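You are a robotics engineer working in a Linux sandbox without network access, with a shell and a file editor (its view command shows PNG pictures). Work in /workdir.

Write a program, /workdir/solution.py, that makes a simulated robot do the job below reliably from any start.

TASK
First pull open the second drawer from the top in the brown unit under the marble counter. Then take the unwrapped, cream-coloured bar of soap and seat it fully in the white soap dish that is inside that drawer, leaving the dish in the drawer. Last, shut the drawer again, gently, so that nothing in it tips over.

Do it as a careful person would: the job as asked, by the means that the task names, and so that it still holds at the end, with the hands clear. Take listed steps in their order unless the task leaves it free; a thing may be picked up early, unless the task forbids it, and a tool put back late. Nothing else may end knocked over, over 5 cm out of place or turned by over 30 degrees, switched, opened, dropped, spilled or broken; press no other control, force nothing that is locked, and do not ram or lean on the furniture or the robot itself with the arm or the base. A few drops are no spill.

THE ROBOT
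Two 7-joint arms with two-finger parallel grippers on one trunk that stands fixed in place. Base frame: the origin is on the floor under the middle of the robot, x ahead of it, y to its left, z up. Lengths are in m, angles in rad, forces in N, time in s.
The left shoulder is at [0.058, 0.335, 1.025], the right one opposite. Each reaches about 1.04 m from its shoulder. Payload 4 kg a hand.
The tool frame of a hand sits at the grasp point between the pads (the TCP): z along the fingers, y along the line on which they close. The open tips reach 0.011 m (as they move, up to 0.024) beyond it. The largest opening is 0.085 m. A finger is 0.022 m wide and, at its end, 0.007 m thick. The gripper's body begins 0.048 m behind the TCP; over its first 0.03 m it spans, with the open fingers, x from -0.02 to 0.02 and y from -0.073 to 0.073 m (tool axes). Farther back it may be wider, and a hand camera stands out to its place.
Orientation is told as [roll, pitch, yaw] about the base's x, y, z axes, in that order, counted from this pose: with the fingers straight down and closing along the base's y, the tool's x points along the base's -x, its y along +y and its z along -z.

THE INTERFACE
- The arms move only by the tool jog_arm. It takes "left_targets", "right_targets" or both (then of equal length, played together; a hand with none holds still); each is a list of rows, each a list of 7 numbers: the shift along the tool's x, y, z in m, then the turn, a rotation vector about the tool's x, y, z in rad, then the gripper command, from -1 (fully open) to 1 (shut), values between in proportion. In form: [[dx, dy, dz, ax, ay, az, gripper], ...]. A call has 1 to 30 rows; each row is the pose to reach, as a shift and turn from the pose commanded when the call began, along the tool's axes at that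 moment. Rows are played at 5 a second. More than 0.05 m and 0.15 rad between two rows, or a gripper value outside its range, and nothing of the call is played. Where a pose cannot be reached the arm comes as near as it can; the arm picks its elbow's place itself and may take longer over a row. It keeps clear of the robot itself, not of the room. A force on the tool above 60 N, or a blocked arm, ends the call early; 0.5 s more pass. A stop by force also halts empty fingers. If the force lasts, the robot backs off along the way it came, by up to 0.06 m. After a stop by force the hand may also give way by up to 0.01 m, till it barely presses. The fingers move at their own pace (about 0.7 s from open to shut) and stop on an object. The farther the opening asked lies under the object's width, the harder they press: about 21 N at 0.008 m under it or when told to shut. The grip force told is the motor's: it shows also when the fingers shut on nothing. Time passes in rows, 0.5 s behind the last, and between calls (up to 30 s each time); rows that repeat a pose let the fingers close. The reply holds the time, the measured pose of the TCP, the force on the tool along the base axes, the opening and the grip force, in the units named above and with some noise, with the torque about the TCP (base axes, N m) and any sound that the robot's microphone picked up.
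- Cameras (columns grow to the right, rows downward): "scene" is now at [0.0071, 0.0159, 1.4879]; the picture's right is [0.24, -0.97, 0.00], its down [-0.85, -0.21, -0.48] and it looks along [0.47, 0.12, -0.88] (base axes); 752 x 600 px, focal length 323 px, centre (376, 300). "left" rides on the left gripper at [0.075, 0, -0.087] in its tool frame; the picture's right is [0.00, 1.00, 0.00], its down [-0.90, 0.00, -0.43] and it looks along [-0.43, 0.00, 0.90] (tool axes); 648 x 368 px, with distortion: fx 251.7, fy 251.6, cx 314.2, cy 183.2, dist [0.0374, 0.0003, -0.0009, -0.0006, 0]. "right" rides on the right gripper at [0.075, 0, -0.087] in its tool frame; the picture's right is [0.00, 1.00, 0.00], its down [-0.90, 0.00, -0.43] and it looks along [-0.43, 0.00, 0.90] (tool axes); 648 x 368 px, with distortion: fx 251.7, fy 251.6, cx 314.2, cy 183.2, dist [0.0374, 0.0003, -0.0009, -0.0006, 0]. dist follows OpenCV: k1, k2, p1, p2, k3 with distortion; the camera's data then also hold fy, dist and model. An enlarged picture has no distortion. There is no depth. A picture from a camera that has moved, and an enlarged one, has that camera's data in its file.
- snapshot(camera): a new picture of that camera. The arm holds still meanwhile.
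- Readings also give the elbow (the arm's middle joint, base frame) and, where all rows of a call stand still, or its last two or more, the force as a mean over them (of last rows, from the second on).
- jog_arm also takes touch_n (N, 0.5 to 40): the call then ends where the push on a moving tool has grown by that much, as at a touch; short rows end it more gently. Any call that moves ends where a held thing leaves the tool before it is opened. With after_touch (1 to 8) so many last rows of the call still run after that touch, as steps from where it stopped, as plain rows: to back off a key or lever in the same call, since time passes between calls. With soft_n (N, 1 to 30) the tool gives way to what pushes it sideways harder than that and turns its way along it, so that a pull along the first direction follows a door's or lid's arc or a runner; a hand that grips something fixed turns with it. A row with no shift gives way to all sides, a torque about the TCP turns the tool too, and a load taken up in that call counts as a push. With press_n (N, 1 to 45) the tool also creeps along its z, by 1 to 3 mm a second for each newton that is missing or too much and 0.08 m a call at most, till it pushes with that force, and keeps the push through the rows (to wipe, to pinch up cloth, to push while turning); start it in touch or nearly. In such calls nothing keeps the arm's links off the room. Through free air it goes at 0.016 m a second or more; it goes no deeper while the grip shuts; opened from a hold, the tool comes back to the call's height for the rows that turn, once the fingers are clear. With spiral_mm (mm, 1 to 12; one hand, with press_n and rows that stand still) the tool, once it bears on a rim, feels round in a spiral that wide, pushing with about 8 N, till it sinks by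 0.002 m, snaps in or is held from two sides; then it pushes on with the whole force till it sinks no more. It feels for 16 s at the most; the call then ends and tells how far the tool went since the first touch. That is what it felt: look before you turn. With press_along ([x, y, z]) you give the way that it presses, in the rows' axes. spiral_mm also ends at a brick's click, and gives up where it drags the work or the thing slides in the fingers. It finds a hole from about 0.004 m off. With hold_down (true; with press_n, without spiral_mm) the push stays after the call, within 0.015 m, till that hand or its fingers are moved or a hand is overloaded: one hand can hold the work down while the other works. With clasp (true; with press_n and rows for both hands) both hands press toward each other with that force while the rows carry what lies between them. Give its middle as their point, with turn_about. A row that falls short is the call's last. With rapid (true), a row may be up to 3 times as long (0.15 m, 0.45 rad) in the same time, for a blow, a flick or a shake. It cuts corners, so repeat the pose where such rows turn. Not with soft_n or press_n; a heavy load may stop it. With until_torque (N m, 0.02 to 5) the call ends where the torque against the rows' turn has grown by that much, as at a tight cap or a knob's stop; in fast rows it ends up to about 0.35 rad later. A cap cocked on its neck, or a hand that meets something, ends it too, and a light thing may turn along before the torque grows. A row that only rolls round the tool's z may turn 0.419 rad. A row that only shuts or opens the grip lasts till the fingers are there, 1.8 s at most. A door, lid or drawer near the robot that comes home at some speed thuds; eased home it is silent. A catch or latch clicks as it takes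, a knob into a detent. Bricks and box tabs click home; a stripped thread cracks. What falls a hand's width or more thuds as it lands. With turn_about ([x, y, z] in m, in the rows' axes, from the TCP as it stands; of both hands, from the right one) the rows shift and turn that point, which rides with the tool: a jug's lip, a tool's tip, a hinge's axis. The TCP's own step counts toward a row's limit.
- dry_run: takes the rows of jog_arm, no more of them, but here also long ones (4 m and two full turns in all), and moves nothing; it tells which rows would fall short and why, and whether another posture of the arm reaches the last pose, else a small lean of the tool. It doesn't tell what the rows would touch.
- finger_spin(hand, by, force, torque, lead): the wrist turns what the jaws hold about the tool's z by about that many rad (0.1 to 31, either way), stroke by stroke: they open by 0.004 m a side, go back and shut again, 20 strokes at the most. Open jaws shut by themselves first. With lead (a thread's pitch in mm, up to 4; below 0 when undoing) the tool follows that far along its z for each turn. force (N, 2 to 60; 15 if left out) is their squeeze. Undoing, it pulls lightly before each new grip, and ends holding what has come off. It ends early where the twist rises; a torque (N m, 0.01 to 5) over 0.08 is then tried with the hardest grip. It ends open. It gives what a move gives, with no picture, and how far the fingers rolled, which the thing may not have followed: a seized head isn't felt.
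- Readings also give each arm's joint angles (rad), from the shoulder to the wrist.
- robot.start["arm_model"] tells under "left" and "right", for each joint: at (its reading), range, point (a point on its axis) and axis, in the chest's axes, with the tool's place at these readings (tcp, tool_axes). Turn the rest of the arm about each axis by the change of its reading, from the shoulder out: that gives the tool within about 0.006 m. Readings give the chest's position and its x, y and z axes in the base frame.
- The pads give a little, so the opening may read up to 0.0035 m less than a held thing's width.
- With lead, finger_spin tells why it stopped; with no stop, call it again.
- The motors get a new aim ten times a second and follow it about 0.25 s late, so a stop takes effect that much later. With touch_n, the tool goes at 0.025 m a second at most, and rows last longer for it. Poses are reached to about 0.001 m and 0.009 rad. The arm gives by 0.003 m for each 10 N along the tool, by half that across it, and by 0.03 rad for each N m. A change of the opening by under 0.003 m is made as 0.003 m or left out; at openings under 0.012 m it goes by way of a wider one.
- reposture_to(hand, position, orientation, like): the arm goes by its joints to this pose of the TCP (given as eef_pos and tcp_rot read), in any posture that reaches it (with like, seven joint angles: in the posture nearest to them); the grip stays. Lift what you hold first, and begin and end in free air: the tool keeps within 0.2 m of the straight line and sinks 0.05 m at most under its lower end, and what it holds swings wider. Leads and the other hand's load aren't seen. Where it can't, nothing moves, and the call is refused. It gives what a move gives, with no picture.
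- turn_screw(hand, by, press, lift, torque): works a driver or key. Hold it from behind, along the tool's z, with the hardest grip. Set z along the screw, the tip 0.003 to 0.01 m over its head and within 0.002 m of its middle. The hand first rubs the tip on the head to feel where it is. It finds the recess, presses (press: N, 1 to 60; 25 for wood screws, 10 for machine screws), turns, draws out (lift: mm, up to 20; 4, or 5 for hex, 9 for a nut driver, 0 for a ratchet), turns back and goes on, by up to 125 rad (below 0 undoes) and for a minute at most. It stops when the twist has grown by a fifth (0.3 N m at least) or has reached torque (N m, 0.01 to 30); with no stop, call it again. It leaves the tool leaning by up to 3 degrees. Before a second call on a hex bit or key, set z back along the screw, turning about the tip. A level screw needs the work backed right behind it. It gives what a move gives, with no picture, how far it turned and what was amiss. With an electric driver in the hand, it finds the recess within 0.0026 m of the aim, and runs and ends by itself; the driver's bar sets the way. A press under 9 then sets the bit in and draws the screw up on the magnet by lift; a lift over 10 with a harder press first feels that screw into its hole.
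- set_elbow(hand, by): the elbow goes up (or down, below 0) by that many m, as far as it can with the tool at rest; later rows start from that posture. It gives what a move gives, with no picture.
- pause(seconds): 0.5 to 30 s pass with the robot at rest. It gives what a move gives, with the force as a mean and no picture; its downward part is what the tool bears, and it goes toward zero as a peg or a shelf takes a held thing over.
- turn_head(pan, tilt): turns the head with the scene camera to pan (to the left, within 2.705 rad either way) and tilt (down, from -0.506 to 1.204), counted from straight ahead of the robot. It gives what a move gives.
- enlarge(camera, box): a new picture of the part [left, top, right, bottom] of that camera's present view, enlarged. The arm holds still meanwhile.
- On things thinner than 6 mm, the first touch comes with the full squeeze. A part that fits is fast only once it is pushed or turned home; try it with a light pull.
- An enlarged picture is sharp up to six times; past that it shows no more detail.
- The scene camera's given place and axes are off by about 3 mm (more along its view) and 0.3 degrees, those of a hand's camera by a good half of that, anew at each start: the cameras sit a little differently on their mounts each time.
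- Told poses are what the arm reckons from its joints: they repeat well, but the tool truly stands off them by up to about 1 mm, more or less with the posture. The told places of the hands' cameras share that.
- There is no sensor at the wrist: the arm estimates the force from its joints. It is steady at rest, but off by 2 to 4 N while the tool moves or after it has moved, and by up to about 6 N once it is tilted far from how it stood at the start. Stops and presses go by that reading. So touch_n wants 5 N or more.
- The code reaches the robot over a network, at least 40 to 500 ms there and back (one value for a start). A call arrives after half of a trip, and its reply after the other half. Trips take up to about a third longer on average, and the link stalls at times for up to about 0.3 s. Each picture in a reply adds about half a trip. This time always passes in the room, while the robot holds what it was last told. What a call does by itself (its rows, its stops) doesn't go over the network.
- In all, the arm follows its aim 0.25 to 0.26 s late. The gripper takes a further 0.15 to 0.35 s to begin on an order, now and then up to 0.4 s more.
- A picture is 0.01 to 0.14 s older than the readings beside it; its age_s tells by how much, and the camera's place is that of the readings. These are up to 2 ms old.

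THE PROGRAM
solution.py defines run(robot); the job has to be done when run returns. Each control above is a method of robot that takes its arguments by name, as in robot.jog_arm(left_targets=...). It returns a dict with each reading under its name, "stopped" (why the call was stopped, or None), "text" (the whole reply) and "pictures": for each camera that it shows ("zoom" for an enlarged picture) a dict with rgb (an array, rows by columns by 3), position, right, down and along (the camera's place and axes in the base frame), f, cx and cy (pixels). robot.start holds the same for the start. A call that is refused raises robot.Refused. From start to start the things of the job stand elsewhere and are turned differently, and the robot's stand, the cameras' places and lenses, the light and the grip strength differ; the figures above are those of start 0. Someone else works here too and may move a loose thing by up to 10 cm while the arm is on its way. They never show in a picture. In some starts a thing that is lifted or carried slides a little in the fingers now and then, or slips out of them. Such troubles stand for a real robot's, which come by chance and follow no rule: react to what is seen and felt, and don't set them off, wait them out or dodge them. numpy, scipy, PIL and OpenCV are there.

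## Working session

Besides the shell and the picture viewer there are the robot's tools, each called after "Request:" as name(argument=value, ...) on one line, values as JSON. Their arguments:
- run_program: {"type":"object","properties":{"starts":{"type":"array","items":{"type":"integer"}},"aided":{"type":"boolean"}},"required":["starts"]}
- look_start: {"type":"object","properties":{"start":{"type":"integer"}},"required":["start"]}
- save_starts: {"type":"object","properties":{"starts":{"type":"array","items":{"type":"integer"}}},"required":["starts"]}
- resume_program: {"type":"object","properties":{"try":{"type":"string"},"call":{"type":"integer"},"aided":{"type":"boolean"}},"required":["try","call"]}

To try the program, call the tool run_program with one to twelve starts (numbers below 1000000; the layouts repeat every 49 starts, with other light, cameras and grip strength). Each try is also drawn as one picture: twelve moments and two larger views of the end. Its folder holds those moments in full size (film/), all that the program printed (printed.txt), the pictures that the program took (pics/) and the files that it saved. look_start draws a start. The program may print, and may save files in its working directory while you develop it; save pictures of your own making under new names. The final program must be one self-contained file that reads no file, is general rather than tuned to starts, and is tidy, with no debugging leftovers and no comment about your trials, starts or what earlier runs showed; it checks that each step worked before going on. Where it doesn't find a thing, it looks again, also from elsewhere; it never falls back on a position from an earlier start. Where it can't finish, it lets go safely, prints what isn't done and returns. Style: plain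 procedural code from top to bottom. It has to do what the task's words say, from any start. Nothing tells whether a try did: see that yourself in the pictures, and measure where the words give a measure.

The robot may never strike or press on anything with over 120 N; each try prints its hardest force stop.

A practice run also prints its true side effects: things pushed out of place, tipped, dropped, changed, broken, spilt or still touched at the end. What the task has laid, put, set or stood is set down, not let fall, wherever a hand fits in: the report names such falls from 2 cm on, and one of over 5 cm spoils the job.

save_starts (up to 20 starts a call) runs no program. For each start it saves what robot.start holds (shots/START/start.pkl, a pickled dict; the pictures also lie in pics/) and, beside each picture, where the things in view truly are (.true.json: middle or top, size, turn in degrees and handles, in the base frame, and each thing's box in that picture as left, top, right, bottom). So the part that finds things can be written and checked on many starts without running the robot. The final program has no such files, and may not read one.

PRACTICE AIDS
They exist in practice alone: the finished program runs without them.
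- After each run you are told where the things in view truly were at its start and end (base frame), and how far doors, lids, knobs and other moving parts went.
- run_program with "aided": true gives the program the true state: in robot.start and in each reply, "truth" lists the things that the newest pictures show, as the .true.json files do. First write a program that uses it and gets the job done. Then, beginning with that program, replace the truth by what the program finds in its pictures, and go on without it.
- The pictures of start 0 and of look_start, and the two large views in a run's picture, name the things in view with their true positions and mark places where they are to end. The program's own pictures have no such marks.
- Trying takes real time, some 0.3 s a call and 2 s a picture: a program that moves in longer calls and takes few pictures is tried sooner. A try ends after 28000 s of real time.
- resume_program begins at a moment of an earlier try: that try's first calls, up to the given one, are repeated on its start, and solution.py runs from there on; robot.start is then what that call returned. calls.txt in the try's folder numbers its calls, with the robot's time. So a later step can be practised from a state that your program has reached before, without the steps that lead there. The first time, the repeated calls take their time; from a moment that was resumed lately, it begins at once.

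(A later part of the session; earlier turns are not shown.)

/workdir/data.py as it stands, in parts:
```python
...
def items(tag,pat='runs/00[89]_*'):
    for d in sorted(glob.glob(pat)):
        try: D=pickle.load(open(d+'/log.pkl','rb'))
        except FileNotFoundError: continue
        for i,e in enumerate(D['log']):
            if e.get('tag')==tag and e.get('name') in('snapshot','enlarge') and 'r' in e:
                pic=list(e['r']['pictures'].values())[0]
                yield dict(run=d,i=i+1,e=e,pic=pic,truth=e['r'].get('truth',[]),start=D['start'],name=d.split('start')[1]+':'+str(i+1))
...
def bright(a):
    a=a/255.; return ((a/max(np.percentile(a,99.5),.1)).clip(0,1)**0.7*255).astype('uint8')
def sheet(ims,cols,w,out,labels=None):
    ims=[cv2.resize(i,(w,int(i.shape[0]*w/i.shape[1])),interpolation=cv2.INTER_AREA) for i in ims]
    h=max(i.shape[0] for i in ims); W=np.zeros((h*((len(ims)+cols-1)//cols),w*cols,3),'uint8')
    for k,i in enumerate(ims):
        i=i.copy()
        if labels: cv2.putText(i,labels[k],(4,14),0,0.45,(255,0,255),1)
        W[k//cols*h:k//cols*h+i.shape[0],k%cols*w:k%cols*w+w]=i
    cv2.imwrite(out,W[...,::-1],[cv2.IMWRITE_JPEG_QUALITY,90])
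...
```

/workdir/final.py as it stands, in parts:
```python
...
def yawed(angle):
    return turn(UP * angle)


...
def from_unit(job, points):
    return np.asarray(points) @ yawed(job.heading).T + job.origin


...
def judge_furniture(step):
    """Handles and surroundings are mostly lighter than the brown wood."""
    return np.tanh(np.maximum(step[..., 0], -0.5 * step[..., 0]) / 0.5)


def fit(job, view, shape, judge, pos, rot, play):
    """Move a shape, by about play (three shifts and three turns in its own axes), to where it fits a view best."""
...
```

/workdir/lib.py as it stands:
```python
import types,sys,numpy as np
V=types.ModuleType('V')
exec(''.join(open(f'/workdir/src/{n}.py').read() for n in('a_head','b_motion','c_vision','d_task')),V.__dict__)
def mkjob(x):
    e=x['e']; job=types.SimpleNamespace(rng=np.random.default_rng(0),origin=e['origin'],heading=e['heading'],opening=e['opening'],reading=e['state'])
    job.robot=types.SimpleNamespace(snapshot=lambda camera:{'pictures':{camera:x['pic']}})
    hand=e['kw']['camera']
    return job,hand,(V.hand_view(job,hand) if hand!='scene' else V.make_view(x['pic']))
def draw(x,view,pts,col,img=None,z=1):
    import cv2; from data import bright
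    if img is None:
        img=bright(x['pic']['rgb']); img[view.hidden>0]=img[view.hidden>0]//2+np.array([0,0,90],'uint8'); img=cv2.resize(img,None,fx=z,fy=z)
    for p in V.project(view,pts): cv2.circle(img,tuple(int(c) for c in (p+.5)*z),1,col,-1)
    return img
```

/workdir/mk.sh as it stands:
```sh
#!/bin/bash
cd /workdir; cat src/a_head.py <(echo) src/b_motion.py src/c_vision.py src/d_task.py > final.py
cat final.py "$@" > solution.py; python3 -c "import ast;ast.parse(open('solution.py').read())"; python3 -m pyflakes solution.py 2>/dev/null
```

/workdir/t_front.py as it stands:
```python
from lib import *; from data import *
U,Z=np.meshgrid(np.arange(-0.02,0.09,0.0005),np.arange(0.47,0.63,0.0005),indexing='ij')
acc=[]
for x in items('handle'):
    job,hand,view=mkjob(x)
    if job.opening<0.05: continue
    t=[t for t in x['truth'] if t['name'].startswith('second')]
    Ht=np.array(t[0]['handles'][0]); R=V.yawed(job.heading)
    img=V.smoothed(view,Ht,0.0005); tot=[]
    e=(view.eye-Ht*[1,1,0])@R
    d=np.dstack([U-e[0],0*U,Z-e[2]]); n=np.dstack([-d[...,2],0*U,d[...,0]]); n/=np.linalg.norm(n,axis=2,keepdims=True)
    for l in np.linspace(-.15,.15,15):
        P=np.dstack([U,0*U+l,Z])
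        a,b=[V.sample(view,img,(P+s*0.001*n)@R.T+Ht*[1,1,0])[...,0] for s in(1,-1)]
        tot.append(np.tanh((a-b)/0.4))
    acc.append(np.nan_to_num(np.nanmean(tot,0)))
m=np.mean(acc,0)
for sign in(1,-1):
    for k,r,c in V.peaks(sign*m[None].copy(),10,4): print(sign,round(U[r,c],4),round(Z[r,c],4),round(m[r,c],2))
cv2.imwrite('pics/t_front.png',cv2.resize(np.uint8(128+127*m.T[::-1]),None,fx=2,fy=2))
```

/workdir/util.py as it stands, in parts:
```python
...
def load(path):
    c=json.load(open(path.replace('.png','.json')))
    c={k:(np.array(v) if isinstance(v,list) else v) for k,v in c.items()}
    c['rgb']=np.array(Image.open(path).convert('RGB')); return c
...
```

Request:
run_program(starts=[36,37,38,39,40,41,42,43,44,45,46,47], aided=false)

```text
start 36: the program ran to its end; ended at 114 s after 64 calls; force stops 0; side effects: none; picture: runs/028_start36/film.png
truly, at the start (base frame, m): second vanity drawer middle [0.941, 0.187, 0.538], slid to 0.0 (shut 0.0, open 0.575); bar of soap middle [0.689, 0.335, 0.763], turned 42.0 degrees
truly, at the end (base frame, m): second vanity drawer middle [0.941, 0.187, 0.538], slid to 0.0 (shut 0.0, open 0.575); bar of soap middle [0.805, 0.091, 0.555], turned 42.0 degrees; soap dish middle [0.805, 0.093, 0.542], turned 41.0 degrees; lid middle [0.725, 0.212, 0.578], turned -45.0 degrees; body butter jar middle [0.725, 0.212, 0.555], turned -45.0 degrees; medicine box middle [1.037, 0.029, 0.561], turned -40.0 degrees; top vanity drawer middle [0.941, 0.187, 0.653], slid to 0.0 (shut 0.0, open 0.575); medicine box middle [1.068, 0.061, 0.561], turned -48.0 degrees; lid middle [0.923, 0.255, 0.578], turned -45.0 degrees; third vanity drawer middle [0.941, 0.187, 0.423], slid to 0.0 (shut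 0.0, open 0.575); clay mask jar middle [0.923, 0.255, 0.555], turned -45.0 degrees
truly, parts that move: second vanity drawer slides from 0 (shut) to 575 (open) mm: 0 at the start, 0 to 345.7 on the way, 0 at the end; top vanity drawer slides from 0 (shut) to 575 (open) mm: 0 at the start, 0 to 0 on the way, 0 at the end; third vanity drawer slides from 0 (shut) to 575 (open) mm: 0 at the start, 0 to 0 on the way, 0 at the end; bottom vanity drawer slides from 0 (shut) to 575 (open) mm: 0 at the start, 0 to 0 on the way, 0 at the end

start 37: the program ran to its end; ended at 125 s after 65 calls; force stops 0; side effects: none; picture: runs/028_start37/film.png
truly, at the start (base frame, m): second vanity drawer middle [0.87, 0.258, 0.538], slid to 0.0 (shut 0.0, open 0.575); bar of soap middle [0.653, 0.171, 0.763], turned -44.0 degrees
truly, at the end (base frame, m): second vanity drawer middle [0.87, 0.258, 0.538], slid to 0.0 (shut 0.0, open 0.575); bar of soap middle [0.781, 0.172, 0.555], turned 32.0 degrees; soap dish middle [0.783, 0.171, 0.542], turned 31.0 degrees; lid middle [0.655, 0.283, 0.578], turned -45.0 degrees; body butter jar middle [0.655, 0.283, 0.555], turned -45.0 degrees; top vanity drawer middle [0.87, 0.258, 0.653], slid to 0.0 (shut 0.0, open 0.575); medicine box middle [0.966, 0.099, 0.561], turned -40.0 degrees; lid middle [0.853, 0.326, 0.578], turned -45.0 degrees; medicine box middle [0.998, 0.131, 0.561], turned -48.0 degrees; third vanity drawer middle [0.87, 0.258, 0.423], slid to 0.0 (shut 0.0, open 0.575); clay mask jar middle [0.853, 0.326, 0.555], turned -45.0 degrees
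truly, parts that move: second vanity drawer slides from 0 (shut) to 575 (open) mm: 0 at the start, 0 to 341.2 on the way, 0 at the end; top vanity drawer slides from 0 (shut) to 575 (open) mm: 0 at the start, 0 to 0 on the way, 0 at the end; third vanity drawer slides from 0 (shut) to 575 (open) mm: 0 at the start, 0 to 0 on the way, 0 at the end; bottom vanity drawer slides from 0 (shut) to 575 (open) mm: 0 at the start, 0 to 0 on the way, 0 at the end

start 38: the program ran to its end; ended at 50 s after 32 calls; force stops 0; side effects: none; picture: runs/028_start38/film.png
truly, at the start (base frame, m): second vanity drawer middle [0.948, -0.183, 0.538], slid to 0.0 (shut 0.0, open 0.575); bar of soap middle [0.858, 0.075, 0.763], turned -112.0 degrees
truly, at the end (base frame, m): second vanity drawer middle [0.855, -0.183, 0.538], slid to 0.0927 (shut 0.0, open 0.575); bar of soap middle [0.858, 0.075, 0.763], turned -112.0 degrees; soap dish top [0.699, -0.337, 0.54], turned 75.0 degrees; soap dish middle [0.699, -0.337, 0.542], turned 75.0 degrees; lid middle [0.72, -0.013, 0.578], turned -90.0 degrees; body butter jar middle [0.72, -0.013, 0.555], turned -90.0 degrees; top vanity drawer middle [0.948, -0.183, 0.653], slid to 0.0 (shut 0.0, open 0.575)
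truly, parts that move: second vanity drawer slides from 0 (shut) to 575 (open) mm: 0 at the start, 0 to 92.7 on the way, 92.7 at the end; top vanity drawer slides from 0 (shut) to 575 (open) mm: 0 at the start, 0 to 0 on the way, 0 at the end; third vanity drawer slides from 0 (shut) to 575 (open) mm: 0 at the start, 0 to 0 on the way, 0 at the end; bottom vanity drawer slides from 0 (shut) to 575 (open) mm: 0 at the start, 0 to 0 on the way, 0 at the end
Stopped: the drawer could not be pulled open. Not done: open the drawer, seat the soap in the dish, shut the drawer.

start 39: the program ran to its end; ended at 205 s after 90 calls; force stops 0; side effects: none; picture: runs/028_start39/film.png
truly, at the start (base frame, m): second vanity drawer middle [0.941, 0.187, 0.538], slid to 0.0 (shut 0.0, open 0.575); bar of soap middle [0.559, 0.248, 0.763], turned 2.0 degrees
truly, at the end (base frame, m): second vanity drawer middle [0.941, 0.187, 0.538], slid to 0.0 (shut 0.0, open 0.575); bar of soap middle [0.864, 0.088, 0.555], turned 23.0 degrees; soap dish middle [0.864, 0.087, 0.542], turned 21.0 degrees; lid middle [0.725, 0.212, 0.578], turned -45.0 degrees; body butter jar middle [0.725, 0.212, 0.555], turned -45.0 degrees; medicine box middle [1.037, 0.029, 0.561], turned -40.0 degrees; top vanity drawer middle [0.941, 0.187, 0.653], slid to 0.0 (shut 0.0, open 0.575); medicine box middle [1.068, 0.061, 0.561], turned -48.0 degrees; lid middle [0.923, 0.255, 0.578], turned -45.0 degrees; third vanity drawer middle [0.941, 0.187, 0.423], slid to 0.0 (shut 0.0, open 0.575); clay mask jar middle [0.923, 0.255, 0.555], turned -45.0 degrees
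truly, parts that move: second vanity drawer slides from 0 (shut) to 575 (open) mm: 0 at the start, 0 to 345.1 on the way, 0 at the end; top vanity drawer slides from 0 (shut) to 575 (open) mm: 0 at the start, 0 to 0 on the way, 0 at the end; third vanity drawer slides from 0 (shut) to 575 (open) mm: 0 at the start, 0 to 0 on the way, 0 at the end; bottom vanity drawer slides from 0 (shut) to 575 (open) mm: 0 at the start, 0 to 0 on the way, 0 at the end

start 40: the program ran to its end; ended at 259 s after 142 calls; force stops 0; side effects: none; picture: runs/028_start40/film.png
truly, at the start (base frame, m): second vanity drawer middle [0.948, -0.183, 0.538], slid to 0.0 (shut 0.0, open 0.575); bar of soap middle [0.902, 0.127, 0.763], turned -30.0 degrees
truly, at the end (base frame, m): second vanity drawer middle [0.948, -0.183, 0.538], slid to 0.0 (shut 0.0, open 0.575); bar of soap middle [0.852, -0.151, 0.555], turned -52.0 degrees; soap dish middle [0.85, -0.148, 0.542], turned -53.0 degrees; lid middle [0.813, -0.013, 0.578], turned -90.0 degrees; blue cloth middle [1.059, -0.334, 0.749], its own corners [[0.912, -0.479, 0.749], [1.193, -0.481, 0.749], [1.201, -0.198, 0.749], [0.92, -0.195, 0.749]], 100% lying open; top vanity drawer middle [0.948, -0.183, 0.653], slid to 0.0 (shut 0.0, open 0.575); medicine box middle [0.903, -0.363, 0.561], turned -85.0 degrees; lid middle [0.983, -0.123, 0.578], turned -90.0 degrees; medicine box middle [0.948, -0.363, 0.561], turned -93.0 degrees; clay mask jar middle [0.983, -0.123, 0.555], turned -90.0 degrees; third vanity drawer middle [0.948, -0.183, 0.423], slid to 0.0 (shut 0.0, open 0.575)
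truly, parts that move: second vanity drawer slides from 0 (shut) to 575 (open) mm: 0 at the start, 0 to 347.7 on the way, 0 at the end; top vanity drawer slides from 0 (shut) to 575 (open) mm: 0 at the start, 0 to 0 on the way, 0 at the end; third vanity drawer slides from 0 (shut) to 575 (open) mm: 0 at the start, 0 to 0 on the way, 0 at the end; bottom vanity drawer slides from 0 (shut) to 575 (open) mm: 0 at the start, 0 to 0 on the way, 0 at the end; soap pump bottle pump slides from 0 (shut) to 13 (open) mm: -0 at the start, -0 to -0 on the way, -0 at the end

start 41: the program ran to its end; ended at 160 s after 90 calls; force stops 0; side effects: none; picture: runs/028_start41/film.png
truly, at the start (base frame, m): second vanity drawer middle [1.011, 0.187, 0.538], slid to 0.0 (shut 0.0, open 0.575); bar of soap middle [0.72, 0.377, 0.763], turned 46.0 degrees
truly, at the end (base frame, m): second vanity drawer middle [1.011, 0.187, 0.538], slid to 0.0 (shut 0.0, open 0.575); bar of soap middle [0.924, 0.129, 0.555], turned 47.0 degrees; soap dish middle [0.926, 0.129, 0.542], turned 48.0 degrees; lid middle [0.796, 0.212, 0.578], turned -45.0 degrees; body butter jar middle [0.796, 0.212, 0.555], turned -45.0 degrees; medicine box middle [1.107, 0.029, 0.561], turned -40.0 degrees; top vanity drawer middle [1.011, 0.187, 0.653], slid to 0.0 (shut 0.0, open 0.575); medicine box middle [1.139, 0.061, 0.561], turned -48.0 degrees; lid middle [0.994, 0.255, 0.578], turned -45.0 degrees; third vanity drawer middle [1.011, 0.187, 0.423], slid to 0.0 (shut 0.0, open 0.575); clay mask jar middle [0.994, 0.255, 0.555], turned -45.0 degrees
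truly, parts that move: second vanity drawer slides from 0 (shut) to 575 (open) mm: 0 at the start, 0 to 343.6 on the way, 0 at the end; top vanity drawer slides from 0 (shut) to 575 (open) mm: 0 at the start, 0 to 0 on the way, 0 at the end; third vanity drawer slides from 0 (shut) to 575 (open) mm: 0 at the start, 0 to 0 on the way, 0 at the end; bottom vanity drawer slides from 0 (shut) to 575 (open) mm: 0 at the start, 0 to 0 on the way, 0 at the end

start 42: the program ran to its end; ended at 114 s after 59 calls; force stops 0; side effects: none; picture: runs/028_start42/film.png
truly, at the start (base frame, m): second vanity drawer middle [0.941, 0.187, 0.538], slid to 0.0 (shut 0.0, open 0.575); bar of soap middle [0.675, 0.388, 0.763], turned 119.0 degrees
truly, at the end (base frame, m): second vanity drawer middle [0.941, 0.187, 0.538], slid to 0.0 (shut 0.0, open 0.575); bar of soap middle [0.877, 0.066, 0.555], turned 143.0 degrees; soap dish middle [0.875, 0.068, 0.542], turned -36.0 degrees; lid middle [0.725, 0.212, 0.578], turned -45.0 degrees; body butter jar middle [0.725, 0.212, 0.555], turned -45.0 degrees; top vanity drawer middle [0.941, 0.187, 0.653], slid to 0.0 (shut 0.0, open 0.575); medicine box middle [1.037, 0.029, 0.561], turned -40.0 degrees; lid middle [0.923, 0.255, 0.578], turned -45.0 degrees; clay mask jar middle [0.923, 0.255, 0.555], turned -45.0 degrees; third vanity drawer middle [0.941, 0.187, 0.423], slid to 0.0 (shut 0.0, open 0.575); medicine box middle [1.068, 0.061, 0.561], turned -48.0 degrees
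truly, parts that move: second vanity drawer slides from 0 (shut) to 575 (open) mm: 0 at the start, 0 to 344.6 on the way, 0 at the end; top vanity drawer slides from 0 (shut) to 575 (open) mm: 0 at the start, 0 to 0 on the way, 0 at the end; third vanity drawer slides from 0 (shut) to 575 (open) mm: 0 at the start, 0 to 0 on the way, 0 at the end; bottom vanity drawer slides from 0 (shut) to 575 (open) mm: 0 at the start, 0 to 0 on the way, 0 at the end

start 43: the program ran to its end; ended at 279 s after 128 calls; force stops 0; side effects: none; picture: runs/028_start43/film.png
truly, at the start (base frame, m): second vanity drawer middle [0.998, -0.233, 0.538], slid to 0.0 (shut 0.0, open 0.575); bar of soap middle [0.834, 0.086, 0.763], turned 108.0 degrees
truly, at the end (base frame, m): second vanity drawer middle [0.998, -0.233, 0.538], slid to 0.0 (shut 0.0, open 0.575); bar of soap middle [0.899, -0.196, 0.555], turned 34.0 degrees; soap dish middle [0.9, -0.196, 0.542], turned 34.0 degrees; top vanity drawer middle [0.998, -0.233, 0.653], slid to 0.0 (shut 0.0, open 0.575); medicine box middle [0.953, -0.413, 0.561], turned -85.0 degrees; lid middle [1.033, -0.173, 0.578], turned -90.0 degrees; medicine box middle [0.998, -0.413, 0.561], turned -93.0 degrees; third vanity drawer middle [0.998, -0.233, 0.423], slid to 0.0 (shut 0.0, open 0.575); clay mask jar middle [1.033, -0.173, 0.555], turned -90.0 degrees
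truly, parts that move: second vanity drawer slides from 0 (shut) to 575 (open) mm: 0 at the start, 0 to 349.8 on the way, 0 at the end; top vanity drawer slides from 0 (shut) to 575 (open) mm: 0 at the start, 0 to 0 on the way, 0 at the end; third vanity drawer slides from 0 (shut) to 575 (open) mm: 0 at the start, 0 to 0 on the way, 0 at the end; bottom vanity drawer slides from 0 (shut) to 575 (open) mm: 0 at the start, 0 to 0 on the way, 0 at the end

start 44: the program ran to its end; ended at 113 s after 57 calls; force stops 0; side effects: none; picture: runs/028_start44/film.png
truly, at the start (base frame, m): second vanity drawer middle [0.87, 0.258, 0.538], slid to 0.0 (shut 0.0, open 0.575); bar of soap middle [0.534, 0.322, 0.763], turned 159.0 degrees; top vanity drawer middle [0.87, 0.258, 0.653], slid to 0.0 (shut 0.0, open 0.575)
truly, at the end (base frame, m): second vanity drawer middle [0.87, 0.258, 0.538], slid to 0.0 (shut 0.0, open 0.575); bar of soap middle [0.833, 0.085, 0.555], turned -180.0 degrees; soap dish middle [0.831, 0.087, 0.542], turned -1.0 degrees; lid middle [0.655, 0.283, 0.578], turned -45.0 degrees; body butter jar middle [0.655, 0.283, 0.555], turned -45.0 degrees; top vanity drawer middle [0.87, 0.258, 0.653], slid to 0.0 (shut 0.0, open 0.575); medicine box middle [0.966, 0.099, 0.561], turned -40.0 degrees; lid middle [0.853, 0.326, 0.578], turned -45.0 degrees; clay mask jar middle [0.853, 0.326, 0.555], turned -45.0 degrees; third vanity drawer middle [0.87, 0.258, 0.423], slid to 0.0 (shut 0.0, open 0.575); medicine box middle [0.998, 0.131, 0.561], turned -48.0 degrees
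truly, parts that move: second vanity drawer slides from 0 (shut) to 575 (open) mm: 0 at the start, 0 to 340.5 on the way, 0 at the end; top vanity drawer slides from 0 (shut) to 575 (open) mm: 0 at the start, 0 to 0 on the way, 0 at the end; third vanity drawer slides from 0 (shut) to 575 (open) mm: 0 at the start, 0 to 0 on the way, 0 at the end; bottom vanity drawer slides from 0 (shut) to 575 (open) mm: 0 at the start, 0 to 0 on the way, 0 at the end

start 45: the program ran to its end; ended at 161 s after 89 calls; force stops 0; side effects: none; picture: runs/028_start45/film.png
truly, at the start (base frame, m): second vanity drawer middle [0.799, 0.47, 0.538], slid to 0.0 (shut 0.0, open 0.575); bar of soap middle [0.679, 0.447, 0.763], turned 5.0 degrees; top vanity drawer middle [0.799, 0.47, 0.653], slid to 0.0 (shut 0.0, open 0.575)
truly, at the end (base frame, m): second vanity drawer middle [0.799, 0.47, 0.538], slid to 0.0 (shut 0.0, open 0.575); bar of soap middle [0.851, 0.232, 0.555], turned -40.0 degrees; lid middle [0.584, 0.495, 0.578], turned -45.0 degrees; body butter jar middle [0.584, 0.495, 0.555], turned -45.0 degrees; soap dish middle [0.85, 0.231, 0.542], turned -39.0 degrees; top vanity drawer middle [0.799, 0.47, 0.653], slid to 0.0 (shut 0.0, open 0.575); medicine box middle [0.895, 0.311, 0.561], turned -40.0 degrees; lid middle [0.782, 0.537, 0.578], turned -45.0 degrees; medicine box middle [0.927, 0.343, 0.561], turned -48.0 degrees; third vanity drawer middle [0.799, 0.47, 0.423], slid to 0.0 (shut 0.0, open 0.575); clay mask jar middle [0.782, 0.537, 0.555], turned -45.0 degrees
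truly, parts that move: second vanity drawer slides from 0 (shut) to 575 (open) mm: 0 at the start, 0 to 347.8 on the way, 0 at the end; top vanity drawer slides from 0 (shut) to 575 (open) mm: 0 at the start, 0 to 0 on the way, 0 at the end; third vanity drawer slides from 0 (shut) to 575 (open) mm: 0 at the start, 0 to 0 on the way, 0 at the end; bottom vanity drawer slides from 0 (shut) to 575 (open) mm: 0 at the start, 0 to 0 on the way, 0 at the end; socket switch turns from -7 (shut) to 7 (open) degrees: -7 at the start, -7 to -7 on the way, -7 at the end

start 46: the program ran to its end; ended at 119 s after 56 calls; force stops 0; side effects: none; picture: runs/028_start46/film.png
truly, at the start (base frame, m): second vanity drawer middle [0.87, 0.328, 0.538], slid to 0.0 (shut 0.0, open 0.575); bar of soap middle [0.779, 0.284, 0.763], turned -22.0 degrees
truly, at the end (base frame, m): second vanity drawer middle [0.87, 0.328, 0.538], slid to 0.0 (shut 0.0, open 0.575); bar of soap middle [0.826, 0.227, 0.555], turned -84.0 degrees; soap dish middle [0.823, 0.229, 0.542], turned -84.0 degrees; lid middle [0.655, 0.354, 0.578], turned -45.0 degrees; body butter jar middle [0.655, 0.354, 0.555], turned -45.0 degrees; top vanity drawer middle [0.87, 0.328, 0.653], slid to 0.0 (shut 0.0, open 0.575); medicine box middle [0.966, 0.17, 0.561], turned -40.0 degrees; lid middle [0.853, 0.396, 0.578], turned -45.0 degrees; medicine box middle [0.998, 0.202, 0.561], turned -48.0 degrees; third vanity drawer middle [0.87, 0.328, 0.423], slid to 0.0 (shut 0.0, open 0.575); clay mask jar middle [0.853, 0.396, 0.555], turned -45.0 degrees
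truly, parts that move: second vanity drawer slides from 0 (shut) to 575 (open) mm: 0 at the start, 0 to 346.3 on the way, 0 at the end; top vanity drawer slides from 0 (shut) to 575 (open) mm: 0 at the start, 0 to 0 on the way, 0 at the end; third vanity drawer slides from 0 (shut) to 575 (open) mm: 0 at the start, 0 to 0 on the way, 0 at the end; bottom vanity drawer slides from 0 (shut) to 575 (open) mm: 0 at the start, 0 to 0 on the way, 0 at the end

start 47: the program ran to its end; ended at 239 s after 51 calls; force stops 0; side effects: none; picture: runs/028_start47/film.png
truly, at the start (base frame, m): second vanity drawer middle [1.048, -0.183, 0.538], slid to 0.0 (shut 0.0, open 0.575); bar of soap middle [0.907, 0.047, 0.763], turned 76.0 degrees
truly, at the end (base frame, m): second vanity drawer middle [0.705, -0.183, 0.538], slid to 0.3429 (shut 0.0, open 0.575); bar of soap middle [0.907, 0.047, 0.763], turned 76.0 degrees; soap dish top [0.61, -0.196, 0.54], turned 6.0 degrees; lid middle [0.57, -0.013, 0.578], turned -90.0 degrees; body butter jar middle [0.57, -0.013, 0.555], turned -90.0 degrees
truly, parts that move: second vanity drawer slides from 0 (shut) to 575 (open) mm: 0 at the start, 0 to 342.9 on the way, 342.9 at the end; top vanity drawer slides from 0 (shut) to 575 (open) mm: 0 at the start, 0 to 0 on the way, 0 at the end; third vanity drawer slides from 0 (shut) to 575 (open) mm: 0 at the start, 0 to 0 on the way, 0 at the end; bottom vanity drawer slides from 0 (shut) to 575 (open) mm: 0 at the start, 0 to 0 on the way, 0 at the end
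Stopped: the soap could not be seated in the dish. Not done: seat the soap in the dish, shut the drawer.
```

View /workdir/runs/028_start38/film.png

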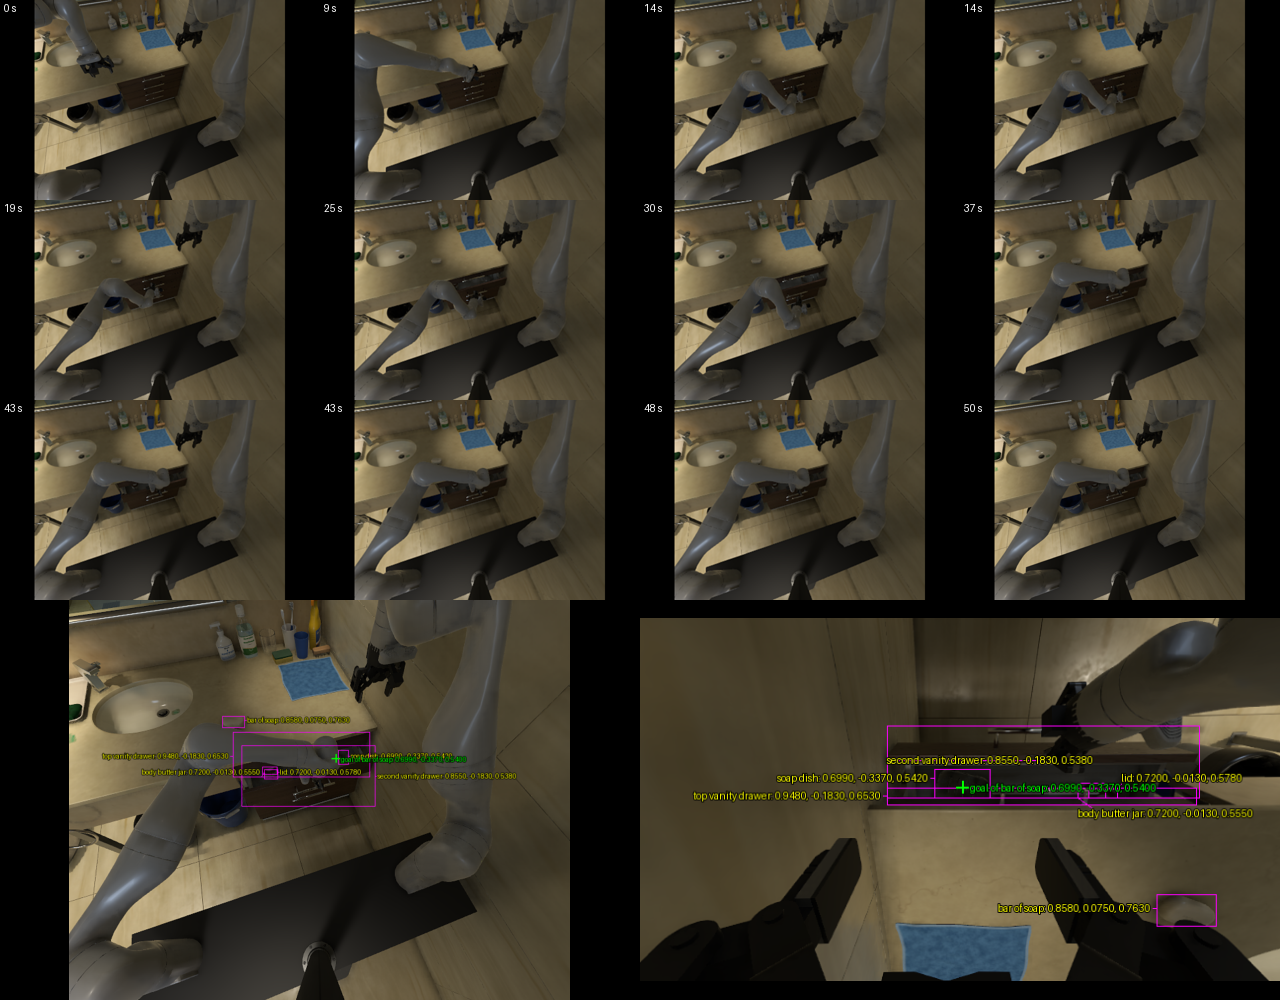

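```bash
cd /workdir && cat runs/028_start38/calls.txt | tr '\n' ';'; echo; cat runs/028_start47/calls.txt | tr '\n' ';'; ls runs/028_start38/pics runs/028_start47/pics | grep png | tr '\n' ' '
```

```text
1 4.4 s jog_arm;2 8.6 s reposture_to;3 12.7 s reposture_to;4 12.7 s dry_run;5 12.8 s snapshot;6 13.7 s jog_arm;7 15.4 s jog_arm;8 17.4 s jog_arm;9 19.4 s jog_arm;10 22.9 s jog_arm;11 24.5 s jog_arm;12 27.1 s jog_arm;13 28.3 s jog_arm;14 29.9 s jog_arm;15 37.4 s reposture_to;16 37.5 s dry_run;17 37.6 s snapshot;18 40.0 s reposture_to;19 40.0 s dry_run;20 40.1 s snapshot;21 42.6 s reposture_to;22 42.7 s dry_run;23 42.7 s snapshot;24 45.1 s reposture_to;25 45.1 s dry_run;26 45.2 s snapshot;27 47.5 s reposture_to;28 47.6 s dry_run;29 47.7 s snapshot;30 49.9 s reposture_to;31 50.0 s dry_run;32 50.1 s snapshot;
1 4.2 s jog_arm;2 8.0 s reposture_to;3 11.9 s reposture_to;4 12.1 s dry_run;5 12.3 s snapshot;6 13.4 s jog_arm;7 15.1 s jog_arm;8 17.2 s jog_arm;9 19.2 s jog_arm;10 22.9 s jog_arm;11 27.2 s jog_arm;12 28.3 s jog_arm;13 30.9 s jog_arm;14 32.2 s jog_arm;15 33.8 s jog_arm;16 37.1 s reposture_to;17 37.3 s dry_run;18 37.5 s snapshot;19 38.6 s jog_arm;20 40.6 s jog_arm;21 42.7 s jog_arm;22 44.8 s jog_arm;23 49.1 s jog_arm;24 51.0 s jog_arm;25 53.4 s jog_arm;26 54.9 s jog_arm;27 56.5 s jog_arm;28 56.7 s enlarge;29 57.6 s enlarge;30 60.9 s reposture_to;31 61.1 s enlarge;32 65.9 s reposture_to;33 66.1 s enlarge;34 83.4 s enlarge;35 84.3 s enlarge;36 102.9 s enlarge;37 103.8 s enlarge;38 122.1 s enlarge;39 123.0 s enlarge;40 140.7 s enlarge;41 141.6 s enlarge;42 159.3 s enlarge;43 160.2 s enlarge;44 178.5 s enlarge;45 179.4 s enlarge;46 198.3 s enlarge;47 199.2 s enlarge;48 218.5 s enlarge;49 219.4 s enlarge;50 238.0 s enlarge;51 238.9 s enlarge;000_left.png 000_right.png 000_scene.png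 006_left.png 023_left.png 026_left.png 030_left.png 033_left.png 037_left.png 040_left.png 000_left.png 000_right.png 000_scene.png 006_left.png 023_left.png 036_zoom.png 037_zoom.png 040_zoom.png 042_zoom.png 044_zoom.png 046_zoom.png 047_zoom.png 049_zoom.png 050_zoom.png 052_zoom.png 053_zoom.png 055_zoom.png 056_zoom.png 058_zoom.png 059_zoom.png 061_zoom.png 062_zoom.png 064_zoom.png 065_zoom.png 067_zoom.png 068_zoom.png 070_zoom.png 
```

```bash
cd /workdir && python3 - <<'E'
from data import *
ims=[cv2.imread(f'runs/028_start38/pics/{n}_left.png')[...,::-1] for n in('006','023','026','040')]
sheet([bright(i) for i in ims],2,800,'pics/s38.jpg',['006','023','026','040'])
E
cat runs/028_start38/pics/023_left.json
```

```text
{"position": [0.5194, -0.1065, 0.7437], "right": [0.907, -0.0065, 0.4212], "down": [-0.1865, -0.9028, 0.3875], "along": [0.3778, -0.43, -0.82], "f": 251.7, "cx": 314.2, "cy": 183.2, "fy": 251.6, "dist": [0.0374, 0.0003, -0.0009, -0.0006, 0], "model": "radial", "age_s": 0.101}
```

View /workdir/pics/s38.jpg

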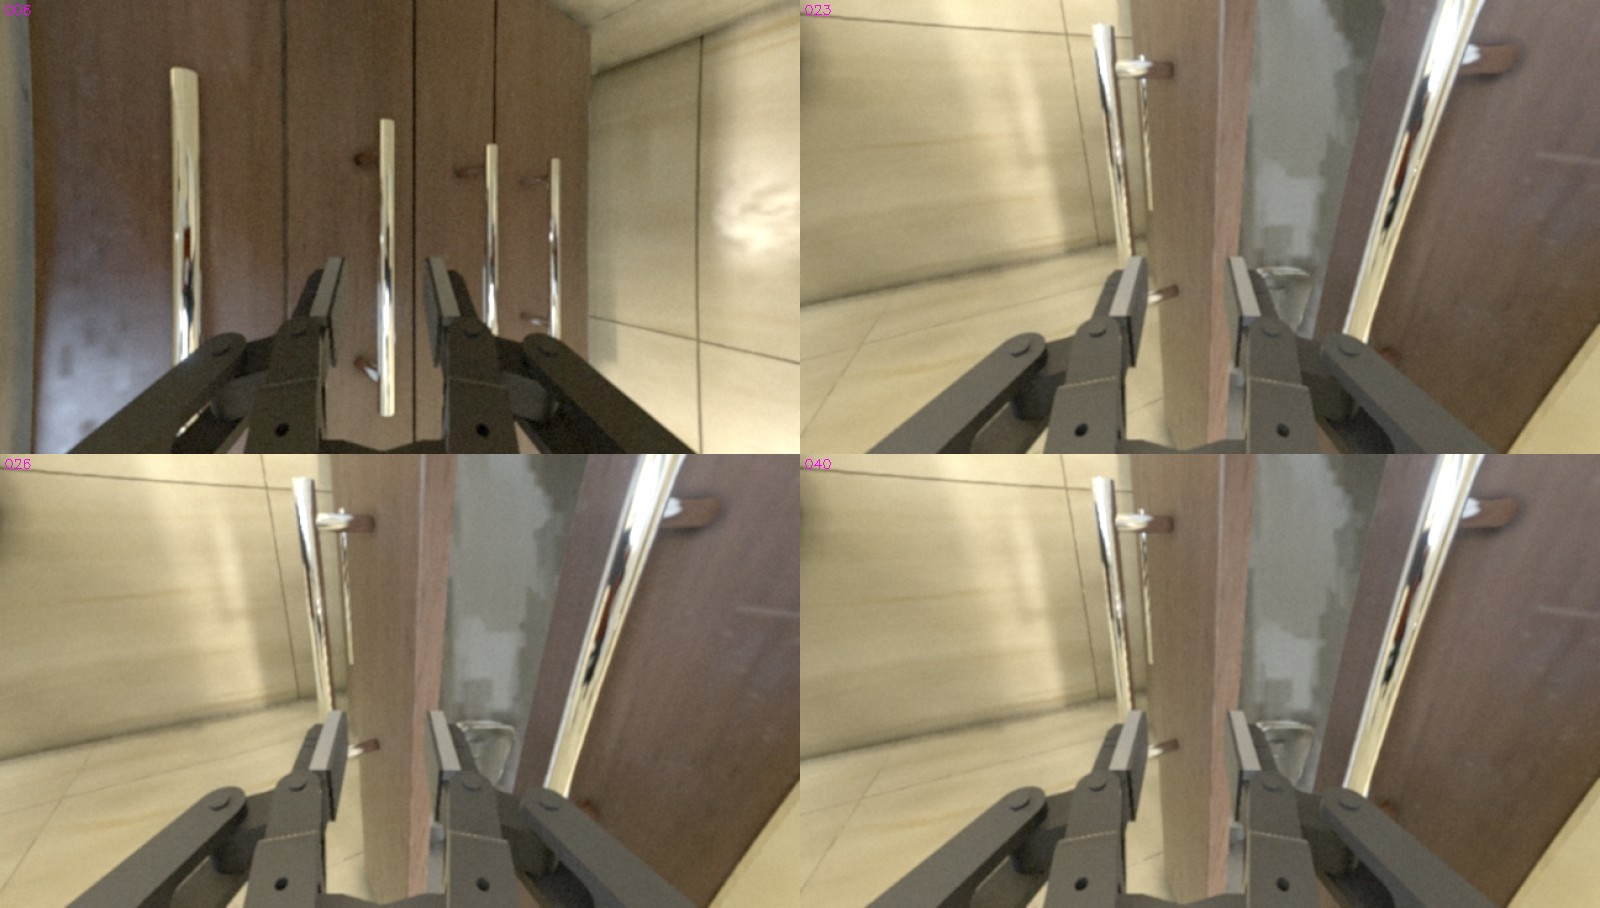

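```bash
cd /workdir && cp final.py final_028.py && ./mk.sh src/z_dev.py && cat t_cover2.py t_front.py
```

```text
(no output)
```

Request:
run_program(starts=[38,47], aided=true)

```text
start 38: the program ran to its end; ended at 285 s after 161 calls; force stops 0; side effects: none; picture: runs/029_start38/film.png
truly, at the start (base frame, m): second vanity drawer middle [0.948, -0.183, 0.538], slid to 0.0 (shut 0.0, open 0.575); bar of soap middle [0.858, 0.075, 0.763], turned -112.0 degrees
truly, at the end (base frame, m): second vanity drawer middle [0.948, -0.183, 0.538], slid to 0.0 (shut 0.0, open 0.575); bar of soap middle [0.791, -0.338, 0.555], turned 76.0 degrees; soap dish middle [0.792, -0.337, 0.542], turned 75.0 degrees; lid middle [0.813, -0.013, 0.578], turned -90.0 degrees; socket switch middle [1.07, -0.485, 1.147], turned to -7.0 degrees (shut -7.0, open 7.0); top vanity drawer middle [0.948, -0.183, 0.653], slid to 0.0 (shut 0.0, open 0.575); medicine box middle [0.903, -0.363, 0.561], turned -85.0 degrees; lid middle [0.983, -0.123, 0.578], turned -90.0 degrees; clay mask jar middle [0.983, -0.123, 0.555], turned -90.0 degrees; medicine box middle [0.948, -0.363, 0.561], turned -93.0 degrees; third vanity drawer middle [0.948, -0.183, 0.423], slid to 0.0 (shut 0.0, open 0.575); blue cloth middle [1.059, -0.334, 0.749], its own corners [[0.912, -0.479, 0.749], [1.193, -0.482, 0.749], [1.201, -0.199, 0.749], [0.919, -0.195, 0.749]], 100% lying open
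truly, parts that move: second vanity drawer slides from 0 (shut) to 575 (open) mm: 0 at the start, 0 to 344 on the way, 0 at the end; top vanity drawer slides from 0 (shut) to 575 (open) mm: 0 at the start, 0 to 0 on the way, 0 at the end; third vanity drawer slides from 0 (shut) to 575 (open) mm: 0 at the start, 0 to 0 on the way, 0 at the end; bottom vanity drawer slides from 0 (shut) to 575 (open) mm: 0 at the start, 0 to 0 on the way, 0 at the end; spray bottle trigger turns from 0 (shut) to 20 (open) degrees: -0 at the start, -0 to -0 on the way, -0 at the end; socket switch turns from -7 (shut) to 7 (open) degrees: -7 at the start, -7 to -7 on the way, -7 at the end

start 47: the program ran to its end; ended at 266 s after 51 calls; force stops 0; side effects: none; picture: runs/029_start47/film.png
truly, at the start (base frame, m): second vanity drawer middle [1.048, -0.183, 0.538], slid to 0.0 (shut 0.0, open 0.575); bar of soap middle [0.907, 0.047, 0.763], turned 76.0 degrees
truly, at the end (base frame, m): second vanity drawer middle [0.705, -0.183, 0.538], slid to 0.3421 (shut 0.0, open 0.575); bar of soap middle [0.907, 0.047, 0.763], turned 76.0 degrees; soap dish top [0.611, -0.196, 0.54], turned 6.0 degrees; lid middle [0.571, -0.013, 0.578], turned -90.0 degrees; body butter jar middle [0.571, -0.013, 0.555], turned -90.0 degrees
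truly, parts that move: second vanity drawer slides from 0 (shut) to 575 (open) mm: 0 at the start, 0 to 342.1 on the way, 342.1 at the end; top vanity drawer slides from 0 (shut) to 575 (open) mm: 0 at the start, 0 to 0 on the way, 0 at the end; third vanity drawer slides from 0 (shut) to 575 (open) mm: 0 at the start, 0 to 0 on the way, 0 at the end; bottom vanity drawer slides from 0 (shut) to 575 (open) mm: 0 at the start, 0 to 0 on the way, 0 at the end
Stopped: the soap could not be seated in the dish. Not done: seat the soap in the dish, shut the drawer.
```

```bash
cd /workdir && cat notes.py | head -20; python3 - <<'E'
import pickle
for s in (38,47):
    L=pickle.load(open(f'runs/029_start{s}/log.pkl','rb'))['log']
    print(s,[(i+1,n) for i,e in enumerate(L) for n in e['notes']][:22])
E
```

```text
import pickle,sys,numpy as np
for d in sys.argv[1:]:
    try: D=pickle.load(open(d+'/log.pkl','rb'))
    except FileNotFoundError: continue
    out=[]
    for i,e in enumerate(D['log']):
        r=e.get('r',{}); st=r.get('stopped'); n=list(e.get('notes',[]))
        if e.get('refused'): n.append('REFUSED '+e['refused'][:80])
        if st and not('as much as was asked' in st and ('lower' in e['stack'] or 'press_home' in e['stack'])): n.append('STOP '+'>'.join(e['stack'].split('>')[-3:-1])+': '+st[:90])
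        n+=['?'+k[:50] for k in r if 'reach' in k and 'every row' not in k or 'fall short' in k]
        if r.get('heard') not in(None,'click'): n.append('HEARD '+r['heard'])
        if e['cpu']>4: n.append(f"cpu{e['cpu']:.0f}")
        if n: out.append(f"{i+1}:"+', '.join(n))
    print('==',d.split('/')[-1],' | '.join(out).replace(' v1.00','').replace('handle True','H').replace(', ',','))
38 [(4, 'l grip[35, 25]>0.10'), (5, 'handle True o0.000 e[2, 1] -0.1d'), (16, 'l grip[65, 0]>0.28'), (17, 'handle True o0.086 e[5, 2] -0.1d'), (29, 'l grip[90, 0]>0.35'), (30, 'handle False o0.270 e[5, 2] -0.1d'), (32, 'l grip[90, 0]>0.35'), (33, 'handle False o0.270 e[5, 2] -0.1d'), (35, 'l grip[90, 0]>0.35'), (36, 'handle False o0.270 e[5, 2] -0.1d'), (40, 'l grip[90, 0]>0.35'), (41, 'handle True o0.270 e[5, 2] -0.1d'), (50, 'dish none (in view)'), (52, 'dish s0.60 v1.00 e[2, 2] -1d'), (53, 'soap none (in view)'), (55, 'soap none (in view)'), (57, 'soap s0.87 v1.00 e[6, 1] -0d L0.53'), (61, 'r tilt62 relay'), (62, 'soap s0.85 v1.00 e[1, 1] 0d L0.46'), (64, 'soap s0.80 v1.00 e[1, 0] 2d L0.50'), (67, 'load [0, 0, 12] true [-1, 0, 12] tilt0'), (72, 'lower 0.5')]
47 [(4, 'l grip[35, 25]>0.20'), (5, 'handle True o0.000 e[5, -2] 0.0d'), (17, 'l grip[55, 25]>0.35'), (18, 'handle True o0.195 e[4, -2] 0.0d'), (28, 'dish s0.81 v1.00 e[6, -1] -0d'), (29, 'soap none (in view)'), (31, 'soap none (in view)'), (33, 'soap s0.90 v1.00 e[5, -11] 3d L0.53'), (33, 'NO BEGIN of 0'), (34, 'dish s0.79 v1.00 e[6, -1] -0d'), (35, 'soap s0.90 v1.00 e[6, -11] 0d L0.56'), (35, 'NO BEGIN of 0'), (36, 'dish s0.80 v1.00 e[6, -1] -0d'), (37, 'soap s0.91 v1.00 e[4, -9] -1d L0.57'), (37, 'NO BEGIN of 0'), (38, 'dish s0.81 v1.00 e[6, -1] -0d'), (39, 'soap s0.90 v1.00 e[4, -8] -3d L0.49'), (39, 'NO BEGIN of 0'), (40, 'dish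 s0.81 v1.00 e[6, -1] -1d'), (41, 'soap s0.90 v1.00 e[5, -7] -5d L0.50'), (41, 'NO BEGIN of 0'), (42, 'dish s0.80 v1.00 e[6, -1] -1d')]
```

```bash
cd /workdir && echo 'exit 0' >> mk.sh; cat t_cover2.py; cat > t_front2.py <<'E'
from lib import *; from data import *
from multiprocessing import Pool
X=[x for pat in('runs/01[6-9]_*','runs/02*_*') for x in items('see_handle',pat) if x['e']['opening']>0]
def j0(step): return V.judge_furniture(step)
def j1(step): return np.tanh(np.hypot(np.maximum(step[...,0],-0.5*step[...,0])/0.4,np.maximum(-step[...,2],0)/0.12))
def j2(step): return np.tanh(np.maximum(step[...,0],-0.5*step[...,0])/0.5+np.maximum(-step[...,2],0)/0.15)
def j3(step): return np.tanh(np.maximum(step[...,0],-0.5*step[...,0])/0.5+np.maximum(-step[...,2],0)/0.08)
J=[j0,j1,j2,j3]
def one(k):
    x=X[k]; job,hand,view=mkjob(x); rot=V.yawed(job.heading); pos=V.from_unit(job,[-job.opening,0,V.BAR_Z]); out=[]
    for j in J:
        near=V.fit(job,view,V.open_front_shape,j,pos,rot,[0.005,0,0,0,0,0]); far=V.fit(job,view,V.open_front_shape,j,pos,rot,[0.08,0,0,0,0,0])
        wrong=max(V.fit(job,view,V.open_front_shape,j,pos+d*rot[:,0],rot,[0.012,0,0,0,0,0]).score for d in(-.07,-.05,-.03,.03,.05,.07))
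        out.append([near.score,far.score,(far.pos-pos)@rot[:,0]*1000,wrong])
    return x['run'][5:]+':'+str(x['i']),np.array(out)
with Pool(2) as P: r=P.map(one,range(len(X)))
A=np.array([a[1] for a in r]); print(len(A))
for v in range(len(J)):
    a=A[:,v]; print(v,'near pct',np.percentile(a[:,0],[0,2,10,50]).round(2),'far pct',np.percentile(a[:,1],[0,2,10,50]).round(2),'far err>8',(np.abs(a[:,2])>8).sum(),'false corr',((a[:,1]>a[:,0]+.15)&(np.abs(a[:,2])>8)).sum(),'wrong pct',np.percentile(a[:,3],[50,90,100]).round(2),'margin',np.percentile(a[:,0]-a[:,3],[0,2,10,50]).round(2))
for n,a in sorted(r,key=lambda t:t[1][0,1])[:8]: print(n,a[0].round(2),a[2].round(2))
E
time python3 t_front2.py
```

```text
from t_cover import *
import os
if not os.path.exists('/tmp/setups.pkl'): pickle.dump([setup(s) for s in range(36)],open('/tmp/setups.pkl','wb'))
S=pickle.load(open('/tmp/setups.pkl','rb'))
def rel(job,t,o=0): return V.to_unit(job,t.pos)+[o,0,0], t.yaw-job.heading
def put(job,r,o=0): return NS(pos=V.from_unit(job,r[0]-[o,0,0]),yaw=r[1]+job.heading)
def solve(job,soap,seat):
    out=[]
    for k in range(3):
        P=V.plan_soap(job,soap,seat)
        if not P: return out+['NONE']
        p=P[0]; out.append(f'{p.hand[0]}{np.degrees(p.tilt):.0f}')
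        if p.target.pos[2]<.7: return out
        soap=NS(pos=p.target.pos+np.r_[rng.normal(0,.002,2),0],yaw=p.target.yaw+rng.normal(0,.02))
    return out+['LOOP']
rng=np.random.default_rng(int(sys.argv[1]))
if __name__=='__main__':
  for n in range(int(sys.argv[2])):
    a,b,c=rng.integers(0,36,3)
    if n==0: a=b=c=27
    job=S[a][0]; dish=put(job,rel(S[b][0],S[b][1],S[b][0].opening),job.opening); soap=put(job,rel(S[c][0],S[c][2]))
    if n and rng.random()<.4: soap.pos[:2]+=rng.uniform(-.07,.07,2); soap.yaw+=rng.uniform(-.5,.5)
    if V.to_unit(job,soap.pos)[0]<0.03: continue
    t=time.process_time(); r=solve(job,soap,V.seat_in(dish))
    print(a,b,c,'robot',V.to_unit(job,np.zeros(3))[:2].round(2),round(np.degrees(job.heading)),'soap',V.to_unit(job,soap.pos)[:2].round(2),r,f'{time.process_time()-t:.1f}s',flush=True)
178
0 near pct [0.28 0.3  0.39 0.49] far pct [0.28 0.33 0.39 0.49] far err>8 9 false corr 1 wrong pct [0.35 0.4  0.49] margin [-0.09 -0.04  0.03  0.15]
1 near pct [0.4  0.47 0.52 0.63] far pct [0.41 0.49 0.52 0.63] far err>8 3 false corr 1 wrong pct [0.42 0.5  0.58] margin [-0.05  0.    0.08  0.21]
2 near pct [0.38 0.46 0.52 0.63] far pct [0.42 0.48 0.52 0.63] far err>8 3 false corr 1 wrong pct [0.41 0.48 0.55] margin [-0.03  0.    0.08  0.22]
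3 near pct [0.47 0.51 0.57 0.68] far pct [0.49 0.53 0.58 0.68] far err>8 2 false corr 1 wrong pct [0.45 0.54 0.61] margin [-0.03  0.03  0.1   0.22]
029_start38:30 [ 0.28  0.28 -6.18  0.2 ] [ 0.55  0.55 -4.72  0.25]
029_start38:36 [ 0.29  0.29 -5.9   0.2 ] [ 0.55  0.55 -4.55  0.24]
029_start38:33 [ 0.3   0.3  -5.89  0.2 ] [ 0.56  0.56 -4.55  0.24]
027_start56:18 [ 0.29  0.32 -9.91  0.33] [0.45 0.45 5.23 0.46]
016_start15:31 [  0.31   0.33 -12.07   0.27] [ 0.51  0.51 -6.02  0.3 ]
016_start7:22 [0.33 0.33 1.56 0.34] [0.52 0.52 1.28 0.45]
016_start4:31 [ 0.35  0.35 -2.48  0.25] [ 0.57  0.57 -3.16  0.31]
029_start38:17 [  0.3    0.35 -22.35   0.35] [ 0.38  0.42 -0.89  0.4 ]
real	1m29.715s
user	2m48.663s
sys	0m1.868s
```

```bash
cd /workdir && python3 - <<'E'
import pickle,glob,re
for run in sorted(glob.glob('runs/01[6-9]_*')+glob.glob('runs/02*_*')):
    try: L=pickle.load(open(run+'/log.pkl','rb'))['log']
    except Exception: continue
    for i,e in enumerate(L):
        for n in e['notes']:
            m=re.match(r'handle (\w+) o([\d.]+) e\[(-?\d+), (-?\d+)\]',n)
            if m and (abs(int(m[3]))>7 or abs(float(m[2])-e['opening'])>0.002): print(run[5:],i+1,n,round(e['opening'],3))
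E
cat t_cover.py | head -30
```

```text
017_start8 43 handle True o0.337 e[11, 4] 0.3d 0.337
029_start47 18 handle True o0.195 e[4, -2] 0.0d 0.184
from t_plan import *
import sys
def first(run):
    D=pickle.load(open(run+'/log.pkl','rb'))
    for i,e in enumerate(D['log']):
        if e.get('tag')=='find_soap': return i+1
runs={}
for d in sorted(glob.glob('runs/01[4-9]_*')): runs[int(d.split('start')[1])]=d
def setup(s):
    run=runs[s]; i=first(run); job,T,D=job_at(run,i)
    d=[thing(e['r']['truth'],'soap dish') for e in D['log'] if 'r' in e and e['r'].get('truth') and thing(e['r']['truth'],'soap dish')][0]
    d=[thing(e['r']['truth'],'soap dish') for e in D['log'][i-3:] if 'r' in e and e['r'].get('truth') and thing(e['r']['truth'],'soap dish')][0]
    sp=[thing(e['r']['truth'],'bar of soap') for e in D['log'][i-1:] if 'r' in e and e['r'].get('truth') and thing(e['r']['truth'],'bar of soap')][0]
    return job,NS(pos=d[0],yaw=d[1]),NS(pos=sp[0],yaw=sp[1])
if __name__=='__main__':
  for s in map(int,sys.argv[1:]):
    job,dish,soap=setup(s); seat=V.seat_in(dish); t=time.process_time()
    P=V.plan_soap(job,soap,seat)
    print(s,'open',round(job.opening,3),'soap',V.to_unit(job,soap.pos)[:2].round(2),len(P),[(p.hand[0],round(np.degrees(p.tilt)),'relay'*int(p.target.pos[2]>.7)) for p in P[:1]],f'{time.process_time()-t:.1f}s',flush=True)
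```

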